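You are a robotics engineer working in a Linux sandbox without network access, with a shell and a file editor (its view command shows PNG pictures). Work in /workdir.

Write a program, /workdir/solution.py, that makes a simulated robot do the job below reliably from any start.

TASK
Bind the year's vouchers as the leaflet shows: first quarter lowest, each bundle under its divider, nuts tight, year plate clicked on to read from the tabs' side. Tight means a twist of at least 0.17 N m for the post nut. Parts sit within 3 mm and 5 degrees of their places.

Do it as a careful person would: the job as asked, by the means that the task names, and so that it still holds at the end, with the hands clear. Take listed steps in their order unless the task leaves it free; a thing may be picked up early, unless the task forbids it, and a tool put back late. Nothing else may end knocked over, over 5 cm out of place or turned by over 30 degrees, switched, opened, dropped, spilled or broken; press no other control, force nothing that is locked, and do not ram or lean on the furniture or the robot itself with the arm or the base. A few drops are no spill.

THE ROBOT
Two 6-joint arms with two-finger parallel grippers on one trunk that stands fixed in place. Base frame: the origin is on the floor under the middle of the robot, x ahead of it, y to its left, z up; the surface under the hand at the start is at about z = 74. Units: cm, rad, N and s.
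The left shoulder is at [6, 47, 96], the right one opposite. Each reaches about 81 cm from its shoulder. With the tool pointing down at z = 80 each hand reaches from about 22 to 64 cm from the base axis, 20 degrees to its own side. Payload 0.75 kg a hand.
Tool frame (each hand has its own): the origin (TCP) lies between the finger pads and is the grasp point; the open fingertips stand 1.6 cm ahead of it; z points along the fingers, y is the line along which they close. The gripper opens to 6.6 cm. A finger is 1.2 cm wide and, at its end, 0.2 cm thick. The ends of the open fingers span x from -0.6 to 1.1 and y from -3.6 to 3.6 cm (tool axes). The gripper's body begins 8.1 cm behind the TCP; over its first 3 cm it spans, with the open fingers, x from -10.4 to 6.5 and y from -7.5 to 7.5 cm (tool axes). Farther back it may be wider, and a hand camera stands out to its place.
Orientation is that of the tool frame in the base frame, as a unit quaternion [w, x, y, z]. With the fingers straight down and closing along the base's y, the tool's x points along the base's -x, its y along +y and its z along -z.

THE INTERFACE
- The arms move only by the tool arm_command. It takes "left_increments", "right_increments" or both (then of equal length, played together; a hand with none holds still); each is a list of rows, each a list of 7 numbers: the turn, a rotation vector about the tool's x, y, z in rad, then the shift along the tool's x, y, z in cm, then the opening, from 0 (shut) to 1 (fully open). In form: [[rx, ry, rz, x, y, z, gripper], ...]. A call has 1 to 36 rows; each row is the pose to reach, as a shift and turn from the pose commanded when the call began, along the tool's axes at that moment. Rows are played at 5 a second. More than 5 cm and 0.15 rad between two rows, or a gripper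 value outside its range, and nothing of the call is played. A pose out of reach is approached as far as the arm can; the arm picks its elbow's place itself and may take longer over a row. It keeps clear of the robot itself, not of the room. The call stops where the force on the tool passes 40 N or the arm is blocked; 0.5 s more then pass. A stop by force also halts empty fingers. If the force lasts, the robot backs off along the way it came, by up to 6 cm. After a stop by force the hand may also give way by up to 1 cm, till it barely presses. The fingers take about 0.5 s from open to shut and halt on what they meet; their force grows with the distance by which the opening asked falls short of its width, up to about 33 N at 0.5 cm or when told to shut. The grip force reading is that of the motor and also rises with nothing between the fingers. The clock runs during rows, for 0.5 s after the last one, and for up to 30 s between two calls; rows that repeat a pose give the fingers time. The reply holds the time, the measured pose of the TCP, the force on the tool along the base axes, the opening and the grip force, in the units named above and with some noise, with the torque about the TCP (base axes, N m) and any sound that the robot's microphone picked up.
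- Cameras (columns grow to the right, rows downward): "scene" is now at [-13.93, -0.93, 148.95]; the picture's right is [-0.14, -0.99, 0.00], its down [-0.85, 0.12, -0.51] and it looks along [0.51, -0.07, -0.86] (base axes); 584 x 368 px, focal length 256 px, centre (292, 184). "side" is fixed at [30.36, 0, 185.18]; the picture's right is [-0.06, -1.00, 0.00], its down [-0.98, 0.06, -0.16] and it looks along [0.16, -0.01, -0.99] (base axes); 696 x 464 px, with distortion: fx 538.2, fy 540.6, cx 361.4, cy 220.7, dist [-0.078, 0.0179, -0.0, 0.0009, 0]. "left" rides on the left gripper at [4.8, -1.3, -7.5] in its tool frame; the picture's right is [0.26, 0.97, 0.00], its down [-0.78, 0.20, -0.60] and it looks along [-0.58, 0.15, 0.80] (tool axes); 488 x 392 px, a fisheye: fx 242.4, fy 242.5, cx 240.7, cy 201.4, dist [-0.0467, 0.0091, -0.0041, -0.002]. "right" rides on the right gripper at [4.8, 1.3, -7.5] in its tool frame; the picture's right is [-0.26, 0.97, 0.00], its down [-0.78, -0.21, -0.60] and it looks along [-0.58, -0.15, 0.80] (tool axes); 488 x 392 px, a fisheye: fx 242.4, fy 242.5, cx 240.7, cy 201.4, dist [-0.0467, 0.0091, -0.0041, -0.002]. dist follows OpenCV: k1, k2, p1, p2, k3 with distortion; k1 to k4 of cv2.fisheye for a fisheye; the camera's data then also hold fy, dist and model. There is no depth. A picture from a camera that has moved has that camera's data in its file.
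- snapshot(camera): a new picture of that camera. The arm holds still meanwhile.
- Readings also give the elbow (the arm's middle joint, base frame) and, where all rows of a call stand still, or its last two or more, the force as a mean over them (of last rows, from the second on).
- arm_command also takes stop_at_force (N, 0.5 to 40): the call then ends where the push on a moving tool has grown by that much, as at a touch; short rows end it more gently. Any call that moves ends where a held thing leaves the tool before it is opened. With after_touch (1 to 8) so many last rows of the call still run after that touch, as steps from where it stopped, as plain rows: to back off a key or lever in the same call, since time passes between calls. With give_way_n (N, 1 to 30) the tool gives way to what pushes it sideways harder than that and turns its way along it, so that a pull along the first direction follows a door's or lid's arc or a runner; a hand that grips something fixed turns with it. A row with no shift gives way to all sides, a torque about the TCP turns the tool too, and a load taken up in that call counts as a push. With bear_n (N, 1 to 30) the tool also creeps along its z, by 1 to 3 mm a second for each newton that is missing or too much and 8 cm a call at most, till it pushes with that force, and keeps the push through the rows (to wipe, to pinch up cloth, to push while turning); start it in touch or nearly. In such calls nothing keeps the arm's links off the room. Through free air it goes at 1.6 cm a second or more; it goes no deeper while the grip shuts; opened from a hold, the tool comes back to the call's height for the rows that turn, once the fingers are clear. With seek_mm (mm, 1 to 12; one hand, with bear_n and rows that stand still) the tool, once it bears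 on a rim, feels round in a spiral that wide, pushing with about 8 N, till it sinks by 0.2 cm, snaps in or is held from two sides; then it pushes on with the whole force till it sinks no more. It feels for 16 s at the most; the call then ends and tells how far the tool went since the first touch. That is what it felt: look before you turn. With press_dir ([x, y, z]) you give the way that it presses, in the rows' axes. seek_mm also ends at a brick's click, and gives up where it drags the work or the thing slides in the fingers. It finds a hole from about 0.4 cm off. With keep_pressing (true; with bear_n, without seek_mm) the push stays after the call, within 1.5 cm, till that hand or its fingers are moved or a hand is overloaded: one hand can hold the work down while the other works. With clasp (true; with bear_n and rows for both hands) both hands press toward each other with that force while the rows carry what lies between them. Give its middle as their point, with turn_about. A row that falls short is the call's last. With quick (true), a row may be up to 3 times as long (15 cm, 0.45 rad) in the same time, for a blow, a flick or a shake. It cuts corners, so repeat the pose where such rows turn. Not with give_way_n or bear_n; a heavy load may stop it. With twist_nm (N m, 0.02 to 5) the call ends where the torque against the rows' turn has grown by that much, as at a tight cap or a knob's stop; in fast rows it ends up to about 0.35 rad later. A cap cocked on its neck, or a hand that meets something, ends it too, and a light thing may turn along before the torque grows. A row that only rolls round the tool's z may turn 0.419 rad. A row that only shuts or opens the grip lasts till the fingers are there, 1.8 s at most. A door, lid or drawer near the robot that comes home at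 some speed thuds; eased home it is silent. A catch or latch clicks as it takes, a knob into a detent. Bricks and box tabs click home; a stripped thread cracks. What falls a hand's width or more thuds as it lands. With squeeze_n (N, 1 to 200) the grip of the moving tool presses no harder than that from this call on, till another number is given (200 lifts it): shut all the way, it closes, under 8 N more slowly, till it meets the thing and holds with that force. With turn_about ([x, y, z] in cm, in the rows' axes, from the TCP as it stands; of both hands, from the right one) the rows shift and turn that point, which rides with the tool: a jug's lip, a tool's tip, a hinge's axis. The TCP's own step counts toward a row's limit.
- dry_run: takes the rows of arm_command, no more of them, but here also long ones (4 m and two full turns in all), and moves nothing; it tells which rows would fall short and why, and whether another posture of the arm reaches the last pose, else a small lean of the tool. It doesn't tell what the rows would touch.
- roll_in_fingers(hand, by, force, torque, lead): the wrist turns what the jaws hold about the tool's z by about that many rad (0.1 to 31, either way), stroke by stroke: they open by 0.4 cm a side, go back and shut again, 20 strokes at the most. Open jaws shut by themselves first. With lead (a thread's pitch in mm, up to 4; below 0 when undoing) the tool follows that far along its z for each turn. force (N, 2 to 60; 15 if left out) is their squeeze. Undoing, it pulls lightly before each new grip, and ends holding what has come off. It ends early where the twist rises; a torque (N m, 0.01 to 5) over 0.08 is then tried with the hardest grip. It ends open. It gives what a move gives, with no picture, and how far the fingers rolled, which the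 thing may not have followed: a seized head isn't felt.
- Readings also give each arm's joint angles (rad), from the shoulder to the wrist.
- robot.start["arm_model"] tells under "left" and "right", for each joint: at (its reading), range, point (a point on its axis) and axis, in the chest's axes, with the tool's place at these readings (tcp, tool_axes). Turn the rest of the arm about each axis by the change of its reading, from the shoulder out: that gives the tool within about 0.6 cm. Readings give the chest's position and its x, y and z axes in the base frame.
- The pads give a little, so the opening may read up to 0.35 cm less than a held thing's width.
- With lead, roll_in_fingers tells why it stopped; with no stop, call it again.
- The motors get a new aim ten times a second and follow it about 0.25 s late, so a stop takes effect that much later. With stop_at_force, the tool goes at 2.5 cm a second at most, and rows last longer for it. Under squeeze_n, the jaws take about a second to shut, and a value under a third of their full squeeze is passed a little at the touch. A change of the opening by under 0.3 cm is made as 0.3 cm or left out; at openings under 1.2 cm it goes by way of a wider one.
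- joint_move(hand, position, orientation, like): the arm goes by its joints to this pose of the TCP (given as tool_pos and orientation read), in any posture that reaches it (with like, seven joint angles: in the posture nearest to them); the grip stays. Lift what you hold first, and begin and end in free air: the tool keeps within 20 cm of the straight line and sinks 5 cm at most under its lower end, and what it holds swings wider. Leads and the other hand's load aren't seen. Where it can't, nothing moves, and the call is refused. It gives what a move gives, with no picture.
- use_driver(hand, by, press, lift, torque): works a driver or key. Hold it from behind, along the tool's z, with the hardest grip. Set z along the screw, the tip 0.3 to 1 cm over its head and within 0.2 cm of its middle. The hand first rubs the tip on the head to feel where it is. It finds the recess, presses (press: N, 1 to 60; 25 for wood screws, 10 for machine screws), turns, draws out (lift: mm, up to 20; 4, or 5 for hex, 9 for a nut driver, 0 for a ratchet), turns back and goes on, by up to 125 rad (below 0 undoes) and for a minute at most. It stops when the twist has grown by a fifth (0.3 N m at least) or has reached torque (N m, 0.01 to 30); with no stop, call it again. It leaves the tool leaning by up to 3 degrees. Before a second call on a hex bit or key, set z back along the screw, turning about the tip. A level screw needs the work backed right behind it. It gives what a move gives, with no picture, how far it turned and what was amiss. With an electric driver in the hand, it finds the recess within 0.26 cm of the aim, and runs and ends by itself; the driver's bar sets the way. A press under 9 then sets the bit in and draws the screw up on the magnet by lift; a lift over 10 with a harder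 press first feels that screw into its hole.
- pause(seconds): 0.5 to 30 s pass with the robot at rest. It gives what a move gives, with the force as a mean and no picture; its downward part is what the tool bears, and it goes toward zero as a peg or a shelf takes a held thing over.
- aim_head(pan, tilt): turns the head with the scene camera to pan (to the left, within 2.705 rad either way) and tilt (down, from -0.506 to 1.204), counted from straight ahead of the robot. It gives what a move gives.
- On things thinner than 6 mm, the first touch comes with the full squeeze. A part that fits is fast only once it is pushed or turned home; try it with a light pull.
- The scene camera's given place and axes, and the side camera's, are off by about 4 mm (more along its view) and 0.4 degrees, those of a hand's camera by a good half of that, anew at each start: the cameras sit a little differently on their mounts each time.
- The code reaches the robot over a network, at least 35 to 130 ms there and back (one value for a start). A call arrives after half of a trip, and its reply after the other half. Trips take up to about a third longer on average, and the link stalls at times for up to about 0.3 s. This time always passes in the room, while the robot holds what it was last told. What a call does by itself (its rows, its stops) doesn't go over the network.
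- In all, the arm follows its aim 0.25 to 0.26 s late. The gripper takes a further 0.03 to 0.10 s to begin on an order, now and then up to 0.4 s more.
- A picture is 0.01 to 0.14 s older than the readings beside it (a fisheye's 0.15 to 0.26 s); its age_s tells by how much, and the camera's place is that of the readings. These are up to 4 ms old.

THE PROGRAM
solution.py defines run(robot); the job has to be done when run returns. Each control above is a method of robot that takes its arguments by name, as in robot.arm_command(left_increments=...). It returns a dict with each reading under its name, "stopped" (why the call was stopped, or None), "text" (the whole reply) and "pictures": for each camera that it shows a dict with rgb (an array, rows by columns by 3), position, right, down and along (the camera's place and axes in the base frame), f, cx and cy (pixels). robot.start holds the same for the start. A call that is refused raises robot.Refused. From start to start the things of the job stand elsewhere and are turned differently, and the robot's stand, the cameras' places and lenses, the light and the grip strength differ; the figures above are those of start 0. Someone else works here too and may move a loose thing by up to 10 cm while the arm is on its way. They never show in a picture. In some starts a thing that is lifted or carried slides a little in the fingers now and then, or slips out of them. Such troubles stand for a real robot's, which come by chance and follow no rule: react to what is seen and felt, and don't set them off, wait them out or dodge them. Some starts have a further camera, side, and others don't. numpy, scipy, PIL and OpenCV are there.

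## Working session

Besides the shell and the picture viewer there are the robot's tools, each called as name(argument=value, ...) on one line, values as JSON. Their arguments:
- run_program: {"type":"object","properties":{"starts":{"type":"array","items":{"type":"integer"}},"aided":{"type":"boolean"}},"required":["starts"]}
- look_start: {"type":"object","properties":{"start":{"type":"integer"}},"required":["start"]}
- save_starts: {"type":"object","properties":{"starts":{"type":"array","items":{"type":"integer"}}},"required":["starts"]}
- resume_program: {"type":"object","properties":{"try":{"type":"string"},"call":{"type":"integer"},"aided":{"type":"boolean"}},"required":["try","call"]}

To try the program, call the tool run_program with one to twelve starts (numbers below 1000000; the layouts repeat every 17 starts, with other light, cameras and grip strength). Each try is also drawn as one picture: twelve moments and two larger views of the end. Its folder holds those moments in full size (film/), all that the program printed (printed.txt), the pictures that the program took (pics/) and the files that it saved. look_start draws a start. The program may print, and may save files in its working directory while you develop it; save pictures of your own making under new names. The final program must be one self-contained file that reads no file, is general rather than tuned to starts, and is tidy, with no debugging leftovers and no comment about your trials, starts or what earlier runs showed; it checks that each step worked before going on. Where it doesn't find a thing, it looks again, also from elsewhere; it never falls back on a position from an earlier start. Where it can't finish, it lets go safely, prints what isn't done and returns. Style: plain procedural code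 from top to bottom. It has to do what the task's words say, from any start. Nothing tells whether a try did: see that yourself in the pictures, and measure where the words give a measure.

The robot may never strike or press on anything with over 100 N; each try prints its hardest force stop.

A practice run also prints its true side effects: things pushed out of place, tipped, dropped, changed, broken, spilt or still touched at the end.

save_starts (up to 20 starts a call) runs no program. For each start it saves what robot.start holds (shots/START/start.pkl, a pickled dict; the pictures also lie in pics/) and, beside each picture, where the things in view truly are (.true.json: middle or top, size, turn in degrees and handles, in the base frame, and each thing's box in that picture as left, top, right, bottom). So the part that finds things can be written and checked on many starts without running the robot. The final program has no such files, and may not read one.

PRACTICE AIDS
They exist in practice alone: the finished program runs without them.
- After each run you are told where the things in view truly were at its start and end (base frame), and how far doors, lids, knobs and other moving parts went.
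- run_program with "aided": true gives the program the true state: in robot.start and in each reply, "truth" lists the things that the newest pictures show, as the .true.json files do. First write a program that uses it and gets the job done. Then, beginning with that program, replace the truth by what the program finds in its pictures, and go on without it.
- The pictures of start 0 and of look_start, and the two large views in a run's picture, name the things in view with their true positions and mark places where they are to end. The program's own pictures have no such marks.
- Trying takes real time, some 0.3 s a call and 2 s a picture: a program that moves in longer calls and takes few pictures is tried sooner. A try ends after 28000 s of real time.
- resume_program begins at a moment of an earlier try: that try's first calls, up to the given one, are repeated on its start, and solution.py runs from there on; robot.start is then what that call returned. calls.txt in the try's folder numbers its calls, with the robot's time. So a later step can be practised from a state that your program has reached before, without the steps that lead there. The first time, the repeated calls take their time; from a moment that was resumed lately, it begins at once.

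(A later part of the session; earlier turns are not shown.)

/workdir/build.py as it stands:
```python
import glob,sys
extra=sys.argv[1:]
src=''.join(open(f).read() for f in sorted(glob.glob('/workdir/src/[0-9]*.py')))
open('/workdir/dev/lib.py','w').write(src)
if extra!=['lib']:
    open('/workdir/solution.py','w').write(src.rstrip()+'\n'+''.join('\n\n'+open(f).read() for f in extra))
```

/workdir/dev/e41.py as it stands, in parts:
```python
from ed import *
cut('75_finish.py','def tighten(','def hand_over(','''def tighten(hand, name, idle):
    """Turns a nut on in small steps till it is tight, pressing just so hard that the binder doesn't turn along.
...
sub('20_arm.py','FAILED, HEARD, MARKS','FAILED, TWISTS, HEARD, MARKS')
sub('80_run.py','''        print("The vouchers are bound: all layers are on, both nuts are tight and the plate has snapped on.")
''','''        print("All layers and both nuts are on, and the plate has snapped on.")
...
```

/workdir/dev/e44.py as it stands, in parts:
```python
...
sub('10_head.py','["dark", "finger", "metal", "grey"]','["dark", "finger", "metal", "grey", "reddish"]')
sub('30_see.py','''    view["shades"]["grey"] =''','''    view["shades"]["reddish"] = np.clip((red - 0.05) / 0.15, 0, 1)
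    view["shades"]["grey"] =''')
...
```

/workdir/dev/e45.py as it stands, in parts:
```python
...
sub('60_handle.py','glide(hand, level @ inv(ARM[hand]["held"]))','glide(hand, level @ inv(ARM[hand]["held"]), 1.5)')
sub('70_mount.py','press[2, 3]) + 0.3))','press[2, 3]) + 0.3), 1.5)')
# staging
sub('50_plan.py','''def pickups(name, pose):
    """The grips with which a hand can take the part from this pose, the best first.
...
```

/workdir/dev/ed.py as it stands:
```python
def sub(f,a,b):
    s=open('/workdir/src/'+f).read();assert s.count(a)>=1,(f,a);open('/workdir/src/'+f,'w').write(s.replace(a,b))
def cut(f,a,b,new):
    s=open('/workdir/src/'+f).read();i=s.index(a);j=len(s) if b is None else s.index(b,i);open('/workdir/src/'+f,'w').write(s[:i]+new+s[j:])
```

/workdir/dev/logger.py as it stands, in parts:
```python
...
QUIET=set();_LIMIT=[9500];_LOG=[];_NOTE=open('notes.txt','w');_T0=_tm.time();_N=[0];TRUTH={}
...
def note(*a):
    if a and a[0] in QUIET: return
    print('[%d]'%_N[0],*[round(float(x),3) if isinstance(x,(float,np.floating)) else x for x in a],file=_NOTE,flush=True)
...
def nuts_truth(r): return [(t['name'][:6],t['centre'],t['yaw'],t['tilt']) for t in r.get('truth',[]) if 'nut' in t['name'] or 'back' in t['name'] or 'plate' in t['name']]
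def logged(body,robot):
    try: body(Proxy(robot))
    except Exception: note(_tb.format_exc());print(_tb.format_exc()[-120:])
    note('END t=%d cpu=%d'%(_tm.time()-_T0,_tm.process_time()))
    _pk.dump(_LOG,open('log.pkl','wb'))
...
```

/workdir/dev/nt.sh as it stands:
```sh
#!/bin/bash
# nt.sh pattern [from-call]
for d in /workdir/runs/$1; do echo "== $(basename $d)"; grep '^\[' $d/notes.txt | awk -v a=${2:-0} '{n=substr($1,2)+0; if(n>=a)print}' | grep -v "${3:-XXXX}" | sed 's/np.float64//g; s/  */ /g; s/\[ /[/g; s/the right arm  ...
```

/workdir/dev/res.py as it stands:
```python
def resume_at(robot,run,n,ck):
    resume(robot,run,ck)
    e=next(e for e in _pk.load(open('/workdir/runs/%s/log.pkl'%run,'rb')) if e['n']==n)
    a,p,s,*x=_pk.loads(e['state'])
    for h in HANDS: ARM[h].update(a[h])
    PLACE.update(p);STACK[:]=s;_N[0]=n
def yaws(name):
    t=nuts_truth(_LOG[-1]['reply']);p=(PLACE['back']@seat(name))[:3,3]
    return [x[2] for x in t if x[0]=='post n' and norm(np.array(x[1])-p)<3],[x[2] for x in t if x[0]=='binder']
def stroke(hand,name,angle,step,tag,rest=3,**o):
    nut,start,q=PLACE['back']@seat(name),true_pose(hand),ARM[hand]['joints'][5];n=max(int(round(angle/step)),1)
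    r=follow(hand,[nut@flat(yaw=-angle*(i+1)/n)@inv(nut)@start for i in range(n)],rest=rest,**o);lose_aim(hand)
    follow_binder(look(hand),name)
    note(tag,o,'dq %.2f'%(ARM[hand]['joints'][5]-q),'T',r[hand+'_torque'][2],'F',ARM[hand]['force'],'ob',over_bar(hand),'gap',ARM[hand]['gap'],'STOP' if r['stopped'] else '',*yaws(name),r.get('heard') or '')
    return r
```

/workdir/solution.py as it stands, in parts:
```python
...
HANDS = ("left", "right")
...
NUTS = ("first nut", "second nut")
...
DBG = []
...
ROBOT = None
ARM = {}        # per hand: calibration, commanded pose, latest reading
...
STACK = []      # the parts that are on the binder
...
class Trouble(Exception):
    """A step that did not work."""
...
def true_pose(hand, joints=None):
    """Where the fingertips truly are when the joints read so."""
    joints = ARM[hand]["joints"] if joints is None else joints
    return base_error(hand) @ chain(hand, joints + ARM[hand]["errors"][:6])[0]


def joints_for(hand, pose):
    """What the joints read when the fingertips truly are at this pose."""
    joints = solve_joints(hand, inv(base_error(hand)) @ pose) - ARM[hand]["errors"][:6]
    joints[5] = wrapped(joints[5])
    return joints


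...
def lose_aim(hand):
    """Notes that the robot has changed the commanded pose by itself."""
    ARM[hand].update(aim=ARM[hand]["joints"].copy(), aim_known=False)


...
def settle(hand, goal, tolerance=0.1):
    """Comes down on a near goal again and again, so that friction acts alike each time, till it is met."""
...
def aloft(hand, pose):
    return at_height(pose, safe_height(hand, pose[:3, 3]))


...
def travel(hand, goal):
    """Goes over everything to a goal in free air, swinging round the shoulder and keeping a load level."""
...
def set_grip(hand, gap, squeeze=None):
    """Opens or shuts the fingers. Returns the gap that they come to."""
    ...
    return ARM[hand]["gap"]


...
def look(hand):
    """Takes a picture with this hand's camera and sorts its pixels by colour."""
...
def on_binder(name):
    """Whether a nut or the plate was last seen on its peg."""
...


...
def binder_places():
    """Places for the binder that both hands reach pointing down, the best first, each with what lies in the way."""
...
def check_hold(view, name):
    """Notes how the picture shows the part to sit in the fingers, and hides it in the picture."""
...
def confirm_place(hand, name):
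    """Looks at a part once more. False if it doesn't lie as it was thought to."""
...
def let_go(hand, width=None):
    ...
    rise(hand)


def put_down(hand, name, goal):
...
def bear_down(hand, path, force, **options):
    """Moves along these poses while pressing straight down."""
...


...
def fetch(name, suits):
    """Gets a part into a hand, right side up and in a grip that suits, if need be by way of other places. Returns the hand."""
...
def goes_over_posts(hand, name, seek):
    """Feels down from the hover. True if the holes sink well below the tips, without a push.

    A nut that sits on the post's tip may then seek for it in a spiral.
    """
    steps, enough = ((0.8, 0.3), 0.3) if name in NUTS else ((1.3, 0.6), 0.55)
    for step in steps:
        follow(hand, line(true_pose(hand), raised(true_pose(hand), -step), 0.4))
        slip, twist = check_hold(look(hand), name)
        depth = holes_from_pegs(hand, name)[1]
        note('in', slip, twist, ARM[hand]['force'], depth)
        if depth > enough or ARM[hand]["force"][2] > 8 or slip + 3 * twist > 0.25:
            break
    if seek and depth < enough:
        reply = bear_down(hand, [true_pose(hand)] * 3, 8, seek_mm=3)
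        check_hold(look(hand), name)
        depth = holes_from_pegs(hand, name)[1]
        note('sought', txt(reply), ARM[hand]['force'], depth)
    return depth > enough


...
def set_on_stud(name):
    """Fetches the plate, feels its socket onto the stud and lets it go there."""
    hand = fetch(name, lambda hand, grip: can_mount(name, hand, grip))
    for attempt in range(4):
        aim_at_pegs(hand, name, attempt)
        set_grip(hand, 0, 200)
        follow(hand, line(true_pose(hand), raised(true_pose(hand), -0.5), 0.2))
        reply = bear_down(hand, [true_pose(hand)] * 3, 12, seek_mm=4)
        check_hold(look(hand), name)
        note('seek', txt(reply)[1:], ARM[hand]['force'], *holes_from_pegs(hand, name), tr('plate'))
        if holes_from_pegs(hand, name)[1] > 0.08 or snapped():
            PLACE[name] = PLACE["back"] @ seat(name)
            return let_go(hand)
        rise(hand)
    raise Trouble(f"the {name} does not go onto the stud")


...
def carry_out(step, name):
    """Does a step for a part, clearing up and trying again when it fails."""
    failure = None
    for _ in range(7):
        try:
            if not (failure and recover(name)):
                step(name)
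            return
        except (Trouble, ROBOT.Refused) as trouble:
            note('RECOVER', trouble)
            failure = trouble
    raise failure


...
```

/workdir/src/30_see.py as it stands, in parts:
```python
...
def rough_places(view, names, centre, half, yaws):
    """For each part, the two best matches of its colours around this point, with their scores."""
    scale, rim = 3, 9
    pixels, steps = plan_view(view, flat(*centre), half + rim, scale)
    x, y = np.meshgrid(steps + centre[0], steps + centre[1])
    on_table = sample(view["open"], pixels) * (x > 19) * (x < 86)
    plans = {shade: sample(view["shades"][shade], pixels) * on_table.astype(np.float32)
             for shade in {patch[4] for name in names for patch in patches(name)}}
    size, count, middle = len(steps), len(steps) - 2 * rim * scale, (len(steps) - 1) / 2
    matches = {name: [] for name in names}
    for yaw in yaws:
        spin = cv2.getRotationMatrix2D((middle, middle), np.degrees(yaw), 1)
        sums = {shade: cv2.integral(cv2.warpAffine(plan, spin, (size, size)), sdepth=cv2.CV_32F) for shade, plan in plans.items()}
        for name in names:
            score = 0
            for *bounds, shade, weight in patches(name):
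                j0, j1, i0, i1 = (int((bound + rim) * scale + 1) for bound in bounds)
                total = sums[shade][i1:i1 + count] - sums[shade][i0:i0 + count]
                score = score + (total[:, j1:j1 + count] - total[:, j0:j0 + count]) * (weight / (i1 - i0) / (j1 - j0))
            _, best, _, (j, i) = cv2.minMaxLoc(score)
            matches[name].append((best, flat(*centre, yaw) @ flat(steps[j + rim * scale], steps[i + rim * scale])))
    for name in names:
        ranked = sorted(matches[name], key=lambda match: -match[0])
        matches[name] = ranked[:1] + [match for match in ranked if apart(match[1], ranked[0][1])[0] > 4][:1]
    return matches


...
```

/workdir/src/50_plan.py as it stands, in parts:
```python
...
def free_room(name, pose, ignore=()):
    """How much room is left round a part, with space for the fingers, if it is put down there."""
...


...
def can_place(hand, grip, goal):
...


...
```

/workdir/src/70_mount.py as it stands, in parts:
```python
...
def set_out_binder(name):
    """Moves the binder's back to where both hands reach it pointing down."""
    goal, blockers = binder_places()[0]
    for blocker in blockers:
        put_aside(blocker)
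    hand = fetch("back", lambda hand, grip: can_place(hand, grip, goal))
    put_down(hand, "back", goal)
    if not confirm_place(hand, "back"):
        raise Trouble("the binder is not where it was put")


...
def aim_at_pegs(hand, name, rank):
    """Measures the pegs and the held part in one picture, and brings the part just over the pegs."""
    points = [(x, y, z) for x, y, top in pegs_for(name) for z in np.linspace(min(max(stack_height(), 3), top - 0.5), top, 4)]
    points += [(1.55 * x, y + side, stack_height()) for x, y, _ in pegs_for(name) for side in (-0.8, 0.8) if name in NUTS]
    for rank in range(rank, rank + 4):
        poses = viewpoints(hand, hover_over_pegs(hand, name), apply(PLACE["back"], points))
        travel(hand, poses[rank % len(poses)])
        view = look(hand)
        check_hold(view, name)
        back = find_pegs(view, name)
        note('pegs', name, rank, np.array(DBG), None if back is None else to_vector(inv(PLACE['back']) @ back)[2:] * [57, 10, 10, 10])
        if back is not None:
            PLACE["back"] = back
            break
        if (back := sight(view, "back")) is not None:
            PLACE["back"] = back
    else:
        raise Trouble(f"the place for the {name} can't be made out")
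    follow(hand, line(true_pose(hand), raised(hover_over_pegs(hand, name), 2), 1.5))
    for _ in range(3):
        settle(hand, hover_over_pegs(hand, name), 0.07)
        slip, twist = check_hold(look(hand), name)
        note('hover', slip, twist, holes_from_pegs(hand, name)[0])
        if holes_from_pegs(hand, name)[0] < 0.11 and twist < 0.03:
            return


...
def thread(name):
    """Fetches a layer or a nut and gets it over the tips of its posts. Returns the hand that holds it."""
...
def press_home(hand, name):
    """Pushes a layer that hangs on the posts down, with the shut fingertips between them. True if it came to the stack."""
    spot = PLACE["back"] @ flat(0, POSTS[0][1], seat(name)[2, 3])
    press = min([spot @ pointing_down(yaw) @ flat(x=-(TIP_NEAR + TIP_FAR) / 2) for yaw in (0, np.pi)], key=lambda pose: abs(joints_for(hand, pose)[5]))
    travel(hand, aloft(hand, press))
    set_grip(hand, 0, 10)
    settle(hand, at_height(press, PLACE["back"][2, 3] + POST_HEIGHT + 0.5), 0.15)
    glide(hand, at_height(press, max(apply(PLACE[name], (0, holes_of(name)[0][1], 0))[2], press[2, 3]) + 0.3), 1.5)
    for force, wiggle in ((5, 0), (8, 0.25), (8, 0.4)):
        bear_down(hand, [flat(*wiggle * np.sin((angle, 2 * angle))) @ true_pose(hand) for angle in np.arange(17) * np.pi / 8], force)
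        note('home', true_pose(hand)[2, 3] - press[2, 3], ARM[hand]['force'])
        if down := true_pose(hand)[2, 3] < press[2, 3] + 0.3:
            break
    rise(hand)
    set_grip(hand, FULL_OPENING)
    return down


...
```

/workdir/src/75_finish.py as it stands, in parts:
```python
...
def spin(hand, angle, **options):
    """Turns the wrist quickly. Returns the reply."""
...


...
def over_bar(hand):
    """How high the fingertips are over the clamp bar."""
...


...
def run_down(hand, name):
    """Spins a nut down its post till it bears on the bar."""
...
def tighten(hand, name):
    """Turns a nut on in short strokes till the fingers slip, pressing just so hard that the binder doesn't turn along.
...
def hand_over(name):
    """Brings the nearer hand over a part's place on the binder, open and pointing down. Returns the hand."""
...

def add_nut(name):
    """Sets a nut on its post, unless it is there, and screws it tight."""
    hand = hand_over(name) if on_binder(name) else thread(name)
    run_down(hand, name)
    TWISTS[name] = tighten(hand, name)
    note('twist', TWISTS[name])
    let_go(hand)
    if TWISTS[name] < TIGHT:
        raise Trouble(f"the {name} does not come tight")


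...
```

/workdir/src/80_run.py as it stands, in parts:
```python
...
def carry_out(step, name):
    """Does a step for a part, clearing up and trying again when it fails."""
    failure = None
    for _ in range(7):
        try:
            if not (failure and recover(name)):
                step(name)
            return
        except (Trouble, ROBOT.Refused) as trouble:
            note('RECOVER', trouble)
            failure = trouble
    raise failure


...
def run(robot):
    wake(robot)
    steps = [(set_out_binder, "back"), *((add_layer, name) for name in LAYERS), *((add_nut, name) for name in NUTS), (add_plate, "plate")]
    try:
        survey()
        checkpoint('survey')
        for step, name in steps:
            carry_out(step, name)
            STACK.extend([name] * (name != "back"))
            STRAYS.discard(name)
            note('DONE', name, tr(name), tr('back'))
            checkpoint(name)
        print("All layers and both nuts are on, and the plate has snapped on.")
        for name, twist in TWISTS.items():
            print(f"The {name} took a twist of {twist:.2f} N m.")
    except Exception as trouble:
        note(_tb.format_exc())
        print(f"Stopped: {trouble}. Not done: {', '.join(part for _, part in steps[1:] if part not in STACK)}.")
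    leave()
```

```bash
cd /workdir/dev; cat > /tmp/e1.py <<'EOF'
import sys; sys.path.insert(0,'/workdir/dev')
from ed import *
sub('75_finish.py','''def add_nut(name):
    """Sets a nut on its post, unless it is there, and screws it tight."""
    hand = hand_over(name) if on_binder(name) else thread(name)
''','''def start_nut(name):
    """Gets a nut over its post and turns it into the thread before the fingers first let go. Returns the hand."""
    hand = thread(name)
    reply = spin(hand, 2.7 - ARM[hand]["joints"][5], bear_n=5, twist_nm=0.11)
    lose_aim(hand)
    note('start', reply[hand + "_torque"][2], reply["stopped"], ARM[hand]['force'], over_bar(hand), ARM[hand]['gap'], nuts_truth(reply))
    return hand


def add_nut(name):
    """Sets a nut on its post, unless it is there, and screws it tight."""
    hand = hand_over(name) if on_binder(name) else start_nut(name)
''')
sub('70_mount.py','true_pose(hand)[2, 3] < press[2, 3] + 0.3:','true_pose(hand)[2, 3] < press[2, 3] + 0.4:')
sub('80_run.py','for _ in range(7):','for _ in range(9):')
sub('70_mount.py','''    goal, blockers = binder_places()[0]
''','''    if not (places := binder_places()):
        raise Trouble("there is no room for the binder")
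    goal, blockers = places[0]
''')
EOF
python3 /tmp/e1.py
cat > x43.py <<'EOF'
def body(robot):
    resume_at(robot,'037_start110',694,'bar');hand,name=[h for h in HANDS if 'held' in ARM[h]][0],NUTS[0];QUIET.add('STOPPED')
    check_hold(look(hand),name)
    reply = spin(hand, 2.7 - ARM[hand]["joints"][5], bear_n=5, twist_nm=0.11)
    lose_aim(hand)
    note('start', reply[hand + "_torque"][2], reply["stopped"], ARM[hand]['force'], over_bar(hand), ARM[hand]['gap'], nuts_truth(reply))
    look(hand);note(nuts_truth(_LOG[-1]['reply']))
    run_down(hand,name);note('twist',tighten(hand,name));let_go(hand);STACK.append(name)
    carry_out(add_nut,NUTS[1])
def run(robot): logged(body,robot)
EOF
cd ..; cp solution.py /workdir/dev/fallback_037.py; python3 build.py dev/logger.py dev/res.py dev/x43.py; sed -n 690,700p runs/037_start110/calls.txt
```

```text
690 1463.5 s arm_command
691 1466.1 s arm_command
692 1466.2 s snapshot
693 1467.6 s arm_command
694 1467.7 s snapshot
695 1469.1 s arm_command
696 1470.4 s arm_command
697 1471.8 s arm_command
698 1474.2 s arm_command
699 1474.2 s snapshot
700 1475.6 s arm_command
```

resume_program(try="037_start110", call=694, aided=true)

```text
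start 110: the program ran to its end; ended at 1471 s after 3 calls; force stops 0; side effects: ledger nut is still touched; picture: runs/038_start110/film.png
truly, at the start (base frame, cm): binder back middle [33.0, 8.8, 78.1], turned 22.0 degrees; red voucher bundle middle [37.8, -35.3, 74.5], turned 57.0 degrees; first quarter divider middle [40.5, 35.0, 75.3], turned -166.0 degrees; yellow voucher bundle middle [60.3, 4.0, 74.7], turned 33.0 degrees; second quarter divider middle [64.6, 19.4, 75.3], turned 172.0 degrees; green voucher bundle middle [57.2, -16.0, 74.5], turned 12.0 degrees; third quarter divider middle [42.9, 25.1, 75.3], turned -166.0 degrees; blue voucher bundle middle [39.5, -1.4, 74.6], turned -180.0 degrees; fourth quarter divider middle [38.1, 44.9, 75.3], turned -166.0 degrees; binder cover middle [65.9, 28.8, 75.6], turned 172.0 degrees; clamp bar middle [66.8, 35.9, 75.4], turned 172.0 degrees; post nut middle [38.1, -10.4, 74.6], turned -142.0 degrees; post nut middle [49.9, -26.6, 74.6], turned 106.0 degrees; year plate middle [53.9, -38.0, 74.4], turned 113.0 degrees; long card rest middle [40.6, 34.5, 74.6], turned -76.0 degrees; short card rest middle [65.5, 25.8, 74.6], turned -98.0 degrees
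truly, at the end (base frame, cm): binder back middle [26.3, -2.5, 78.1], turned 90.0 degrees; red voucher bundle middle [26.2, -2.5, 75.0], turned 90.0 degrees; first quarter divider middle [26.8, -2.5, 75.7], turned 89.0 degrees; yellow voucher bundle middle [26.3, -2.5, 76.5], turned 90.0 degrees; second quarter divider middle [26.8, -2.6, 77.3], turned 89.0 degrees; green voucher bundle middle [26.3, -2.6, 77.9], turned 89.0 degrees; third quarter divider middle [26.8, -2.6, 78.5], turned 89.0 degrees; blue voucher bundle middle [26.3, -2.6, 79.2], turned 89.0 degrees; fourth quarter divider middle [26.8, -2.4, 80.0], turned 90.0 degrees; binder cover middle [26.3, -2.4, 80.5], turned 90.0 degrees; clamp bar middle [24.5, -2.4, 80.7], turned 90.0 degrees; post nut middle [24.4, -6.0, 82.1], turned 76.0 degrees; post nut middle [49.9, -26.6, 74.6], turned 106.0 degrees; year plate middle [53.9, -38.0, 74.4], turned 113.0 degrees; long card rest middle [40.6, 34.5, 74.6], turned -76.0 degrees
y", line 2166, in note
    if a and a[0] in QUIET: return
             ^^^^^^^^^^^^^
TypeError: unhashable type: 'list'
```

```bash
cd /workdir; cat runs/038_start110/notes.txt | head -5; sed -i "s/look(hand);note(nuts_truth/look(hand);note('t',nuts_truth/" dev/x43.py; python3 build.py dev/logger.py dev/res.py dev/x43.py
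```

```text
[696] start 0.06 None [-0.3  1.7  7.4] 1.025 2.35 [('binder', [26.3, -2.5, 78.1], 90.0, 0), ('post n', [24.4, -6.0, 82.1], 76.0, 0), ('post n', [49.9, -26.6, 74.6], 106.0, 0), ('year p', [53.9, -38.0, 74.4], 113.0, 0)]
[697] Traceback (most recent call last):
  File "solution.py", line 2197, in logged
    try: body(Proxy(robot))
         ~~~~^^^^^^^^^^^^^^
```

resume_program(try="037_start110", call=694, aided=true)

```text
start 110: the program ran to its end; ended at 1954 s after 264 calls; force stops 0; side effects: none; picture: runs/039_start110/film.png
truly, at the start (base frame, cm): binder back middle [33.0, 8.8, 78.1], turned 22.0 degrees; red voucher bundle middle [37.8, -35.3, 74.5], turned 57.0 degrees; first quarter divider middle [40.5, 35.0, 75.3], turned -166.0 degrees; yellow voucher bundle middle [60.3, 4.0, 74.7], turned 33.0 degrees; second quarter divider middle [64.6, 19.4, 75.3], turned 172.0 degrees; green voucher bundle middle [57.2, -16.0, 74.5], turned 12.0 degrees; third quarter divider middle [42.9, 25.1, 75.3], turned -166.0 degrees; blue voucher bundle middle [39.5, -1.4, 74.6], turned -180.0 degrees; fourth quarter divider middle [38.1, 44.9, 75.3], turned -166.0 degrees; binder cover middle [65.9, 28.8, 75.6], turned 172.0 degrees; clamp bar middle [66.8, 35.9, 75.4], turned 172.0 degrees; post nut middle [38.1, -10.4, 74.6], turned -142.0 degrees; post nut middle [49.9, -26.6, 74.6], turned 106.0 degrees; year plate middle [53.9, -38.0, 74.4], turned 113.0 degrees; long card rest middle [40.6, 34.5, 74.6], turned -76.0 degrees; short card rest middle [65.5, 25.8, 74.6], turned -98.0 degrees
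truly, at the end (base frame, cm): binder back middle [26.2, -1.9, 78.1], turned 87.0 degrees; red voucher bundle middle [26.1, -1.9, 75.0], turned 87.0 degrees; first quarter divider middle [26.7, -2.0, 75.7], turned 87.0 degrees; yellow voucher bundle middle [26.2, -1.9, 76.5], turned 87.0 degrees; second quarter divider middle [26.7, -2.0, 77.3], turned 86.0 degrees; green voucher bundle middle [26.1, -2.0, 77.8], turned 86.0 degrees; third quarter divider middle [26.7, -2.0, 78.4], turned 87.0 degrees; blue voucher bundle middle [26.2, -2.0, 79.2], turned 87.0 degrees; fourth quarter divider middle [26.7, -1.9, 79.9], turned 87.0 degrees; binder cover middle [26.2, -1.8, 80.5], turned 87.0 degrees; clamp bar middle [24.4, -1.7, 80.6], turned 87.0 degrees; post nut middle [24.2, -5.3, 81.6], turned 88.0 degrees; post nut middle [24.5, 1.7, 81.5], turned -58.0 degrees; year plate middle [53.9, -38.0, 74.4], turned 113.0 degrees; long card rest middle [40.6, 34.5, 74.6], turned -76.0 degrees
```

```bash
cd /workdir/dev; ./nt.sh '039*' | cut -c1-170 | head -90
```

```text
== 039_start110
[696] start 0.08 None [-0.4 1.1 7.7] 1.042 2.35 [('binder', [26.3, -2.5, 78.1], 90.0, 0), ('post n', [24.4, -6.0, 82.1], 76.0, 0), ('post n', [49.9, -
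[697] t [('binder', [26.3, -2.5, 78.1], 90.0, 0), ('post n', [24.4, -6.0, 82.1], 76.0, 0), ('post n', [49.9, -26.6, 74.6], 106.0, 0), ('year p', [53.9
[706] grip [0.92 1. -0.01 -0.04 0.65] [0.02 0.04 -0.73] 1.161
[708] fast 0.05 False [-2. -1.8 13.8] 1.288
[715] grip [0.92 1. 0. -0.03 0.59] [-0.37 -1.2 1.54] 0.868
[717] fast 0.01 False [0.3 0.3 6.7] 0.869
[724] grip [0.94 1. 0.04 -0.04 0.5 ] [-0.81 -0.66 -0.19] 0.963
[726] fast 0.04 False [-0.3 -1.6 7.9] 0.973
[733] grip [0.9 1. 0.04 -0.03 0.41] [-1. -0.22 -0.34] 0.879
[735] fast 0.07 False [-0.4 -2. 11.6] 0.961
[742] grip [0.98 1. 0.03 -0.04 0.3 ] [0.21 0.42 1.04] 0.632
[744] fast 0.07 False [0. 0.2 10.6] 0.667
[751] grip [0.92 1. 0.02 -0.06 0.2 ] [0.57 -1.21 0.23] 0.613
[753] fast 0.06 False [-1.2 -2.7 6.9] 0.584
[760] grip [0.98 1. 0.02 -0.05 0.13] [-0.19 -1.18 1.56] 0.416
[762] fast -0.13 True [-0.9 -1.7 -0.7] 0.331
[770] grip [0.9 1. 0. -0.08 0.16] [-0.53 0.17 0.54] 0.532
[773] slow 5 0.14 [-1.1 -3.4 6.2] 0.613 2.35 -0.001 [0.74 0.64] False 90.0 [-136.0]
[775] slow 5 0.2 [-0.3 -2.7 6.1] 0.6 2.35 -0.0 [0.7 0.62] False 90.0 [-158.0]
[777] slow 5 0.19 [-3.1 -6.6 7.5] 0.615 2.35 -0.006 [0.71 0.7 ] False 89.0 [179.0]
[779] slow 5 0.23 [-3.8 -5.5 6.8] 0.586 2.35 0.003 [0.69 0.54] False 89.0 [157.0]
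[781] slow 5 0.27 [-3.1 -4.5 8.7] 0.612 2.35 -0.0 [1. 0.46] False 89.0 [134.0]
[783] slow 5 0.19 [-1.3 -1.4 8.9] 0.585 2.36 -0.0 [1. 0.35] False 89.0 [116.0]
[785] slow 5 0.18 [-1.4 -2.3 12.5] 0.646 2.31 0.003 [0.99 0.59] False 89.0 [114.0]
[787] slow 5 0.33 [1. 1.1 7.6] 0.518 2.31 -0.006 [0.99 0.7 ] False 89.0 [96.0]
[789] slow 5 0.2 [0.8 -0.3 6. ] 0.484 2.3 -0.001 [0.99 0.57] False 89.0 [91.0]
[791] slow 5 -0.03 [-0.4 -0.9 0. ] 0.316 0.0 -0.025 [0.8 0.43] True 88.0 [89.0]
[799] grip [1. 0.77 0.21 0.33 0.31] [0.56 0.4 -0.02] 0.743
[802] slow 5 -0.12 [0.1 -1.3 0. ] 0.652 2.33 0.007 [0.81 0.67] True 88.0 [88.0]
[802] twist 0.272
[821] take right second nut lean 0.00 off 0.0 True 2.4 [50.01 -26.12 75.29 -0. 0. ]
[825] pegs second nut 0 [0.78 0.78 0.8 1. ] [-0. -1.12 0.46 0.1 ]
[831] hover 0.015 0.017 0.072
[833] in 0.058 0.016 [0.6 1.7 10.4] -0.191
[837] pegs second nut 1 [0.76 0.76 0.85 1. ] [0.01 -0.8 0.26 0.13]
[843] hover 0.035 0.006 0.036
[845] in 0.017 0.003 [0.4 1.7 1.2] 0.383
[846] start 0.07 None [-0.5 0.1 8.6] 1.061 2.38 [('binder', [26.1, -1.9, 78.1], 88.0, 0), ('post n', [24.1, -5.3, 81.6], 88.0, 0), ('post n', [24.4, 1
[855] grip [0.94 1. 0.04 -0.01 0.63] [-0.94 0.75 0.2 ] 1.042
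[857] fast 0.02 False [-1.6 -2.8 8. ] 1.077
[865] grip [0.88 1. 0.02 -0.02 0.51] [-0.86 0.9 0.61] 0.875
[867] fast 0.01 False [-2.2 -2.5 6.9] 0.875
[875] grip [0.9 1. 0.06 0. 0.48] [0.08 0.76 0.88] 0.816
[877] fast 0.04 False [0. -0.2 5.9] 0.737
[884] grip [0.88 1. 0.06 0.02 0.4 ] [-0.95 0.53 -0.69] 0.887
[886] fast 0.1 False [-0.7 -0.5 6.5] 0.819
[895] grip [0.92 1. 0.05 0.01 0.29] [0.23 -0.84 0.34] 0.669
[897] fast 0.05 False [-0.7 1. 10.5] 0.738
[904] grip [0.96 1. 0.04 0. 0.21] [-0.22 -1.03 1.52] 0.501
[906] fast 0.0 False [-1.1 -1.9 5.5] 0.377
[913] grip [0.94 1. 0.05 0.01 0.14] [-0.84 0.29 1.77] 0.379
[915] fast -0.06 True [0.4 0. 2.8] 0.366
[923] grip [0.9 1. 0.02 -0.08 0.16] [-0.87 -0.21 0.11] 0.591
[926] slow 5 0.08 [-3.1 -5.5 7.4] 0.657 2.33 -0.0 [0.6 0.64] False 88.0 [74.0]
[928] slow 5 0.19 [-1.5 -2.6 8.7] 0.66 2.33 0.0 [0.76 0.56] False 88.0 [52.0]
[930] slow 5 0.2 [-2.3 -6.9 6.4] 0.602 2.33 0.0 [0.64 0.55] False 88.0 [29.0]
[932] slow 5 0.24 [-2.7 -8.8 6.8] 0.609 2.33 -0.004 [0.95 0.54] False 88.0 [6.0]
[934] slow 5 0.3 [-0.7 -3.8 7.1] 0.612 2.35 -0.001 [1. 0.75] False 88.0 [-14.0]
[936] slow 5 0.28 [-0.7 -3.8 5.2] 0.532 2.35 0.001 [0.98 0.69] False 88.0 [-36.0]
[938] slow 5 0.22 [0.7 1.8 8.6] 0.604 2.38 -0.001 [0.98 0.64] False 87.0 [-48.0]
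[940] slow 5 0.31 [2.8 2.3 6.7] 0.479 2.33 -0.002 [0.99 0.57] False 87.0 [-53.0]
[942] slow 5 0.22 [1.7 0. 6.5] 0.472 2.3 -0.002 [1. 0.46] False 87.0 [-58.0]
[944] slow 5 0.05 [0.4 -4.2 5.6] 0.433 2.01 0.001 [0.93 0.54] False 87.0 [-58.0]
[952] grip [0.88 1. 0.01 -0.08 0.14] [0.08 -1.45 -0.08] 0.582
[955] slow 5 -0.11 [-1.1 -3.1 -2.9] 0.399 2.31 0.004 [0.74 0.78] True 87.0 [-58.0]
[955] twist 0.272
[958] END t=1528 cpu=8
```

```bash
cd /workdir; cat > final.py <<'EOF'
import glob,re,ast
src=''.join(open(f).read() for f in sorted(glob.glob('/workdir/src/[0-9]*.py')))
src=src.replace("            note('RECOVER', trouble)\n",'            print(f"Setback with the {name}: {trouble}.")\n')
lines=[l for l in src.split('\n') if not re.match(r"\s*(note\(|checkpoint\(|DBG\[:\] = |DBG = )",l)]
src='\n'.join(lines).rstrip()+'\n'
for a,b in (('        reply = bear_down(hand, [true_pose(hand)] * 3, 8','        bear_down(hand, [true_pose(hand)] * 3, 8'),
            ('        reply = bear_down(hand, [true_pose(hand)] * 3, 12','        bear_down(hand, [true_pose(hand)] * 3, 12'),
            ('    reply = spin(hand, 2.7 -','    spin(hand, 2.7 -')):
    assert src.count(a)==1,a
    src=src.replace(a,b)
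open('/workdir/solution.py','w').write(src)
tree=ast.parse(src)
import builtins
top={n.name for n in tree.body if isinstance(n,(ast.FunctionDef,ast.ClassDef))}
for n in tree.body:
    if isinstance(n,ast.Assign):
        top|={x.id for t in n.targets for x in ast.walk(t) if isinstance(x,ast.Name)}
    if isinstance(n,(ast.Import,ast.ImportFrom)): top|={(a.asname or a.name) for a in n.names}
loads={x.id for x in ast.walk(tree) if isinstance(x,ast.Name) and isinstance(x.ctx,ast.Load)}
print('unused top',top-loads)
for f in tree.body:
    if isinstance(f,ast.FunctionDef):
        st={x.id for x in ast.walk(f) if isinstance(x,ast.Name) and isinstance(x.ctx,ast.Store)}|{a.arg for x in ast.walk(f) if isinstance(x,ast.arguments) for a in x.args+([x.kwarg] if x.kwarg else [])}|{x.name for x in ast.walk(f) if isinstance(x,(ast.ExceptHandler,ast.FunctionDef)) and x is not f and x.name}
        ld={x.id for x in ast.walk(f) if isinstance(x,ast.Name) and isinstance(x.ctx,ast.Load)}
        if st-ld-{'_'}: print(f.name,'unused',st-ld-{'_'})
        if ld-st-top-set(dir(builtins)): print(f.name,'UNDEFINED',ld-st-top-set(dir(builtins)))
print(len(lines),'lines; longest',max(map(len,lines)))
EOF
python3 final.py; grep -n -i -E "note|DBG|truth|open\(|pickle|trial|start[0-9]|checkpoint" solution.py | head -30; awk 'length>140' solution.py | wc -l; awk 'length>150{print NR": "$0}' solution.py
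```

```text
unused top {'run'}
wake unused {'ROBOT'}
rough_places unused {'y'}
set_out_binder unused {'name'}
aim_at_pegs unused {'slip'}
2132 lines; longest 197
233:    """Notes each arm's joints, refined by the tool's pose, which is read more finely."""
249:    """Notes that the robot has changed the commanded pose by itself."""
823:        trials = states[:, None] + spread * random.normal(0, (1.2, 1.2, 1.5, 0.2, 0.15, 0.35), (30, 50, 6)) * np.outer(np.arange(50) > 0, free)
824:        states = trials[np.arange(30), rate(trials.reshape(-1, 6))[0].reshape(30, 50).argmax(1)]
1116:    """Looks over the table with the head and each hand, calibrates the arms and notes where things are."""
1500:    """Notes how the picture shows the part to sit in the fingers, and hides it in the picture."""
1795:    """Whether the picture shows the layer in its place on the binder, whose place is then noted anew.
1867:    """Notes where the picture shows the binder, which may have turned about this nut's post. Returns that angle."""
16
860:     both = scores[0][:, :, None] + scores[-1][:, None] - 0.8 * np.maximum(np.abs(steps[:, None] - steps) - 0.1, 0) ** 2 - 0.2 * (steps[:, None] - steps) ** 2
1460:                         cost = sum(5 if on_rest(name, PLACE[name]) else 1 for name in blockers) + 0.01 * np.hypot(x - 29, y + 1) + 0.3 * abs(slant) - 0.1 * min(free_room("back", pose, blockers), 2)
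1822:     press = min([spot @ pointing_down(yaw) @ flat(x=-(TIP_NEAR + TIP_FAR) / 2) for yaw in (0, np.pi)], key=lambda pose: abs(joints_for(hand, pose)[5]))
```

```bash
cd /workdir; cat > /tmp/e2.py <<'EOF'
import sys; sys.path.insert(0,'/workdir/dev')
from ed import *
sub('30_see.py','''    x, y = np.meshgrid(steps + centre[0], steps + centre[1])
    on_table''','''    x = steps + centre[0]
    on_table''')
sub('30_see.py','''    both = scores[0][:, :, None] + scores[-1][:, None] - 0.8 * np.maximum(np.abs(steps[:, None] - steps) - 0.1, 0) ** 2 - 0.2 * (steps[:, None] - steps) ** 2
''','''    skew = np.abs(steps[:, None] - steps)
    both = scores[0][:, :, None] + scores[-1][:, None] - 0.8 * np.maximum(skew - 0.1, 0) ** 2 - 0.2 * skew ** 2
''')
sub('50_plan.py','''for name in blockers) + 0.01 * np.hypot(x - 29, y + 1) + 0.3 * abs(slant) - 0.1 * min(free_room("back", pose, blockers), 2)
''','''for name in blockers)
                        cost += 0.01 * np.hypot(x - 29, y + 1) + 0.3 * abs(slant) - 0.1 * min(free_room("back", pose, blockers), 2)
''')
sub('70_mount.py','''for yaw in (0, np.pi)], key=lambda pose: abs(joints_for(hand, pose)[5]))
    travel(hand, aloft(hand, press))
    set_grip(hand, 0, 10)
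    settle(hand, at_height''','''for yaw in (0, np.pi)],
                key=lambda pose: abs(joints_for(hand, pose)[5]))
    travel(hand, aloft(hand, press))
    set_grip(hand, 0, 10)
    settle(hand, at_height''')
sub('70_mount.py','''    hand = fetch("back", lambda hand, grip: can_place(hand, grip, goal))
    put_down(hand, "back", goal)
    if not confirm_place(hand, "back"):''','''    hand = fetch(name, lambda hand, grip: can_place(hand, grip, goal))
    put_down(hand, name, goal)
    if not confirm_place(hand, name):''')
sub('70_mount.py','''        slip, twist = check_hold(look(hand), name)
        note('hover', slip, twist,''','''        twist = check_hold(look(hand), name)[1]
        note('hover', twist,''')
sub('80_run.py','''        except (Trouble, ROBOT.Refused) as trouble:
            print(f"While clearing''','''        except Exception as trouble:
            print(f"While clearing''')
EOF
python3 /tmp/e2.py; python3 final.py; awk 'length>140{print NR": "$0}' solution.py; sed -n 1,62p solution.py; tail -62 solution.py
```

```text
unused top {'run'}
wake unused {'ROBOT'}
2135 lines; longest 148
332:         if norm(shift[:2]) + 2 * abs(swing[2]) < tolerance * (1 + attempt / 14) and abs(shift[2]) < 0.1 + tolerance / 2 and norm(swing) < 0.02:
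485:     view["shades"] = {name: np.ascontiguousarray(share) for name, share in zip(PALETTE, np.moveaxis(odds / odds.sum(2, keepdims=True), 2, 0))}
757:     for roll, stiff in ((0, LEVEL), (0, slack), (0.08, LEVEL[:5] + (5,)), (-0.08, LEVEL[:5] + (5,)))[:{LEVEL: 1, FLOATING: 2}.get(slack, 4)]:
823:         trials = states[:, None] + spread * random.normal(0, (1.2, 1.2, 1.5, 0.2, 0.15, 0.35), (30, 50, 6)) * np.outer(np.arange(50) > 0, free)
827:         if score > 0.4 and all(apart(frame(rotation, place), other)[0] + 5 * apart(frame(rotation, place), other)[1] > 1.5 for other in poses):
864:     result = fit(view, pose @ change, np.vstack(outlines), (1.25, 1.25), (0.001, 0.001, 0.01 if len(posts) > 1 else 0.001, 0.05, 0.05, 0.05))
1107:     logs = np.log(8 + sample(picture["rgb"].astype(np.float32), rays[..., :2] / rays[..., 2:] * picture["f"] + (picture["cx"], picture["cy"])))
1360:     return can_place(hand, grip, goal) and (name not in LAYERS or gap_to_posts(apply(goal @ grip, hand_points(FULL_OPENING)), PLACE["back"]) > 0.3)
1420:             points = np.vstack([apply(raised(press, 0.5 * (name in STRAYS)), hand_points(0)), apply(raised(press, 3), hand_points(FULL_OPENING))])
1566:     if true_pose(hand)[2, 3] > goal[2, 3] + max(sink - 0.2, 0.5) or not width - 0.6 < (gap := set_grip(hand, 0, squeeze_for(name))) < width + 0.3:
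1657:         choice = choice or next(((option, place) for option in unlike if (place := staging_place(name, *option[:2], will_do)) is not None), None)
1728:     bar = fit(view, inv(camera_pose(view)) @ back @ seat("bar"), outline("bar"), (10, 6, 4, 3, 2.5, 1.5, 1.25), (0.002, 0.002, 0.1, 1, 1, 0.05))
1884:     fits = [fit_nut(view, inv(camera) @ goal @ flat(*shift, height), (0.002, 0.002, 0.001, 1, 1, 0.5)) for shift in shifts for height in (0.1, 0.6)]
"""Binds the year's vouchers: stacks the parts on the binder's posts, tightens the nuts, clicks the plate on.

Poses are 4x4 matrices, in cm. A part's frame lies in the middle of its top face, with x along it and y
toward its holes. A hand's frame lies between its fingertips, with the tool's axes.
"""
from functools import lru_cache

import cv2
import numpy as np
from numpy.linalg import inv, norm
from scipy.ndimage import gaussian_filter1d
from scipy.spatial.transform import Rotation

HANDS = ("left", "right")
SIDE = {"left": 1, "right": -1}

# The arms: link lengths, the bend built into the upper arm, and the fingertips in the tool frame.
UPPER_ARM, FOREARM, WRIST_TO_TCP, ARM_BEND = 30.59, 30.0, 19.97, 0.1957
SHOULDER = {hand: np.array([6.0, 47.0 * SIDE[hand], 96.0]) for hand in HANDS}
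REACH, SHOULDER_LIMIT = 59.95, 1.205
BACK_OFF = np.array([0.01, -0.024, -0.022, 0.0, 0.046, 0.02])
GIVE = 0.03     # how far an arm bends unread, for each newton that it presses
FULL_OPENING = 6.6
TIP_AHEAD, TIP_NEAR, TIP_FAR = 1.6, 0.88, -0.09

# The work: heights of the table and the card rests, and each part's length, width and thickness.
TABLE, REST = 74.0, 75.2
CLEAR, LOW = 86.0, 80.0     # heights of the fingertips: over everything, and over all but the binder
STAND_EDGE, STAND_TOP, LEAFLET_WIDTH = 18.5, 79.5, 45.0
COLOURS = ("red", "yellow", "green", "blue")
SIZE = {"back": (14.6, 6.0, 0.4), "cover": (14.6, 5.8, 0.4), "bar": (11.0, 1.6, 0.5),
        "first nut": (2.5, 2.5, 1.3), "second nut": (2.5, 2.5, 1.3), "plate": (4.4, 2.0, 0.9),
        "red bundle": (14.0, 5.7, 1.1), "yellow bundle": (14.0, 5.7, 1.4),
        "green bundle": (14.0, 5.7, 1.0), "blue bundle": (14.0, 5.7, 1.3),
        **{colour + " divider": (14.0, 5.7, 0.2) for colour in COLOURS}}
LAYERS = [colour + kind for colour in COLOURS for kind in (" bundle", " divider")] + ["cover", "bar"]
NUTS = ("first nut", "second nut")
TAB_X = {"red": -5.1, "yellow": -1.7, "green": 1.7, "blue": 5.1}
POSTS = ((-3.5, 1.8), (3.5, 1.8))
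POST_HEIGHT, POST_RADIUS, TIP_RADIUS, HOLE_RADIUS = 7.8, 0.29, 0.2, 0.375
STUD, STUD_Y, STUD_HEIGHT = (0.95, 0.31), -1.3, 0.5
TIGHT = 0.17

# The strokes of the year's digits on the plate, and where each digit stands.
DIGITS = {"2": [(-0.29, 0.3), (-0.2, 0.43), (0, 0.49), (0.2, 0.43), (0.27, 0.27), (0.2, 0.08), (-0.2, -0.27), (-0.29, -0.48), (0.3, -0.48)],
          "0": [(0.29 * np.cos(a), 0.5 * np.sin(a) * (1 + 0.2 * np.cos(a) ** 2)) for a in np.linspace(0, 2 * np.pi, 17)],
          "6": [(0.25, 0.37), (0.05, 0.49), (-0.17, 0.42), (-0.28, 0.15), (-0.28, -0.2), (-0.18, -0.44), (0.02, -0.5), (0.22, -0.42),
                (0.3, -0.2), (0.22, 0.02), (0.03, 0.08), (-0.24, -0.04)]}
YEAR = (("2", -1.42), ("0", -0.5), ("2", 0.39), ("6", 1.3))

# Colours as log brightness, log red/green and log blue/green, less those of the table.
PALETTE = {"table": (0, 0, 0), "shade": (-0.5, 0.02, -0.03), "wood": (-0.25, 0.25, -0.22),
           "white": (0.25, -0.07, 0.14), "black": (-0.85, -0.07, 0.18),
           "maroon": (-0.84, 0.45, 0.08), "red": (-0.44, 0.83, 0.12), "yellow": (-0.1, 0.04, -0.87),
           "green": (-0.44, -0.6, -0.21), "blue": (-0.35, -0.39, 0.67)}
SHADES = list(PALETTE) + ["dark", "finger", "metal", "grey", "reddish"]

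# How far a fit may stray from its guess: for a part that lies level at a known height or at any height,
# for one too narrow to show its roll, and for any other.
LEVEL = (0.002, 0.002, 2, 10, 10, 0.03)
FLOATING = (0.002, 0.002, 2, 10, 10, 1)
NARROW = (0.01, 0.2, 0.2, 2, 1, 1)


def recover(name):
    """Clears up after a step that failed, and finds the binder and the part again. True if the part is in its place."""
    free_hands()
    STRAYS.add(name)
    if name != "back":
        view = look_at_binder()
        if name in LAYERS and see_home(view, name):
            return True
        if name in NUTS:
            follow_binder(view, name)
            if nut_on_post(view, name) is not None:
                return False
        if (back := sight(view, "back")) is not None:
            PLACE["back"] = back
    try:
        locate(name)
    except Trouble:
        uncover(name)
        locate(name)
    return False


def carry_out(step, name):
    """Does a step for a part, clearing up and trying again when it fails."""
    failure = None
    for _ in range(9):
        try:
            if not (failure and recover(name)):
                step(name)
            return
        except (Trouble, ROBOT.Refused) as trouble:
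            print(f"Setback with the {name}: {trouble}.")
            failure = trouble
    raise failure


def leave():
    """Lets go of what is held, and takes the hands clear of the work."""
    for tidy_up in (free_hands, free_hands, lambda: park("left"), lambda: park("right")):
        try:
            tidy_up()
        except Exception as trouble:
            print(f"While clearing up: {trouble}")


def run(robot):
    wake(robot)
    steps = [(set_out_binder, "back"), *((add_layer, name) for name in LAYERS), *((add_nut, name) for name in NUTS), (add_plate, "plate")]
    try:
        survey()
        for step, name in steps:
            carry_out(step, name)
            STACK.extend([name] * (name != "back"))
            STRAYS.discard(name)
        print("All layers and both nuts are on, and the plate has snapped on.")
        for name, twist in TWISTS.items():
            print(f"The {name} took a twist of {twist:.2f} N m.")
    except Exception as trouble:
        print(f"Stopped: {trouble}. Not done: {', '.join(part for _, part in steps[1:] if part not in STACK)}.")
    leave()
```

```bash
cd /workdir/runs; for d in 034* 037*; do echo "$d $(tail -1 $d/calls.txt) $(grep END $d/notes.txt) rec=$(grep -c RECOVER $d/notes.txt)"; done; grep -E "RECOVER" 037_start110/notes.txt
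```

```text
034_start20 1013 1954.4 s arm_command [1013] END t=3398 cpu=45 rec=0
034_start23 992 2069.6 s arm_command [992] END t=3310 cpu=45 rec=1
034_start26 820 1652.9 s arm_command [820] END t=3050 cpu=38 rec=0
034_start30 932 1853.1 s arm_command [932] END t=3485 cpu=47 rec=2
034_start31 894 1826.5 s arm_command [894] END t=2825 cpu=41 rec=1
034_start46 918 1842.3 s arm_command [918] END t=3320 cpu=45 rec=0
037_start102 966 1973.4 s arm_command [966] END t=2886 cpu=35 rec=4
037_start103 835 1658.2 s arm_command [835] END t=2429 cpu=29 rec=0
037_start104 835 1740.6 s arm_command [835] END t=2526 cpu=29 rec=1
037_start106 977 1915.8 s arm_command [977] END t=2615 cpu=35 rec=1
037_start107 947 1942.5 s arm_command [947] END t=2892 cpu=35 rec=3
037_start109 920 1933.2 s arm_command [920] END t=2997 cpu=34 rec=1
037_start110 1737 3683.7 s arm_command [1737] END t=3289 cpu=60 rec=11
037_start112 844 1672.7 s arm_command [844] END t=2393 cpu=30 rec=0
037_start113 807 1626.9 s arm_command [807] END t=2807 cpu=28 rec=0
037_start114 894 1821.2 s arm_command [894] END t=2938 cpu=36 rec=2
037_start117 936 1879.3 s arm_command [936] END t=2816 cpu=38 rec=2
037_start118 840 1708.2 s arm_command [840] END t=2703 cpu=33 rec=0
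[212] RECOVER the left arm was stopped: stopped in row 10 (left hand): the held thing left the tool; the commanded pose is now the measured one
[238] RECOVER the left arm was stopped: stopped in row 6 (left hand): the held thing left the tool; the commanded pose is now the measured one
[267] RECOVER the left arm was stopped: stopped in row 4 (left hand): the held thing left the tool; the commanded pose is now the measured one
[295] RECOVER the left arm was stopped: stopped in row 5 (left hand): the held thing left the tool; the commanded pose is now the measured one
[699] RECOVER the first nut is not seen on its post
[889] RECOVER the first nut is nowhere to be seen
[1079] RECOVER the first nut is nowhere to be seen
[1091] RECOVER the first nut is not seen on its post
[1304] RECOVER the first nut is nowhere to be seen
[1518] RECOVER the first nut is nowhere to be seen
[1732] RECOVER the first nut is nowhere to be seen
```

```bash
cd /workdir; cp solution.py dev/final_v1.py; python3 -c "import solution; print('ok')"; rm -rf __pycache__
```

```text
ok
```

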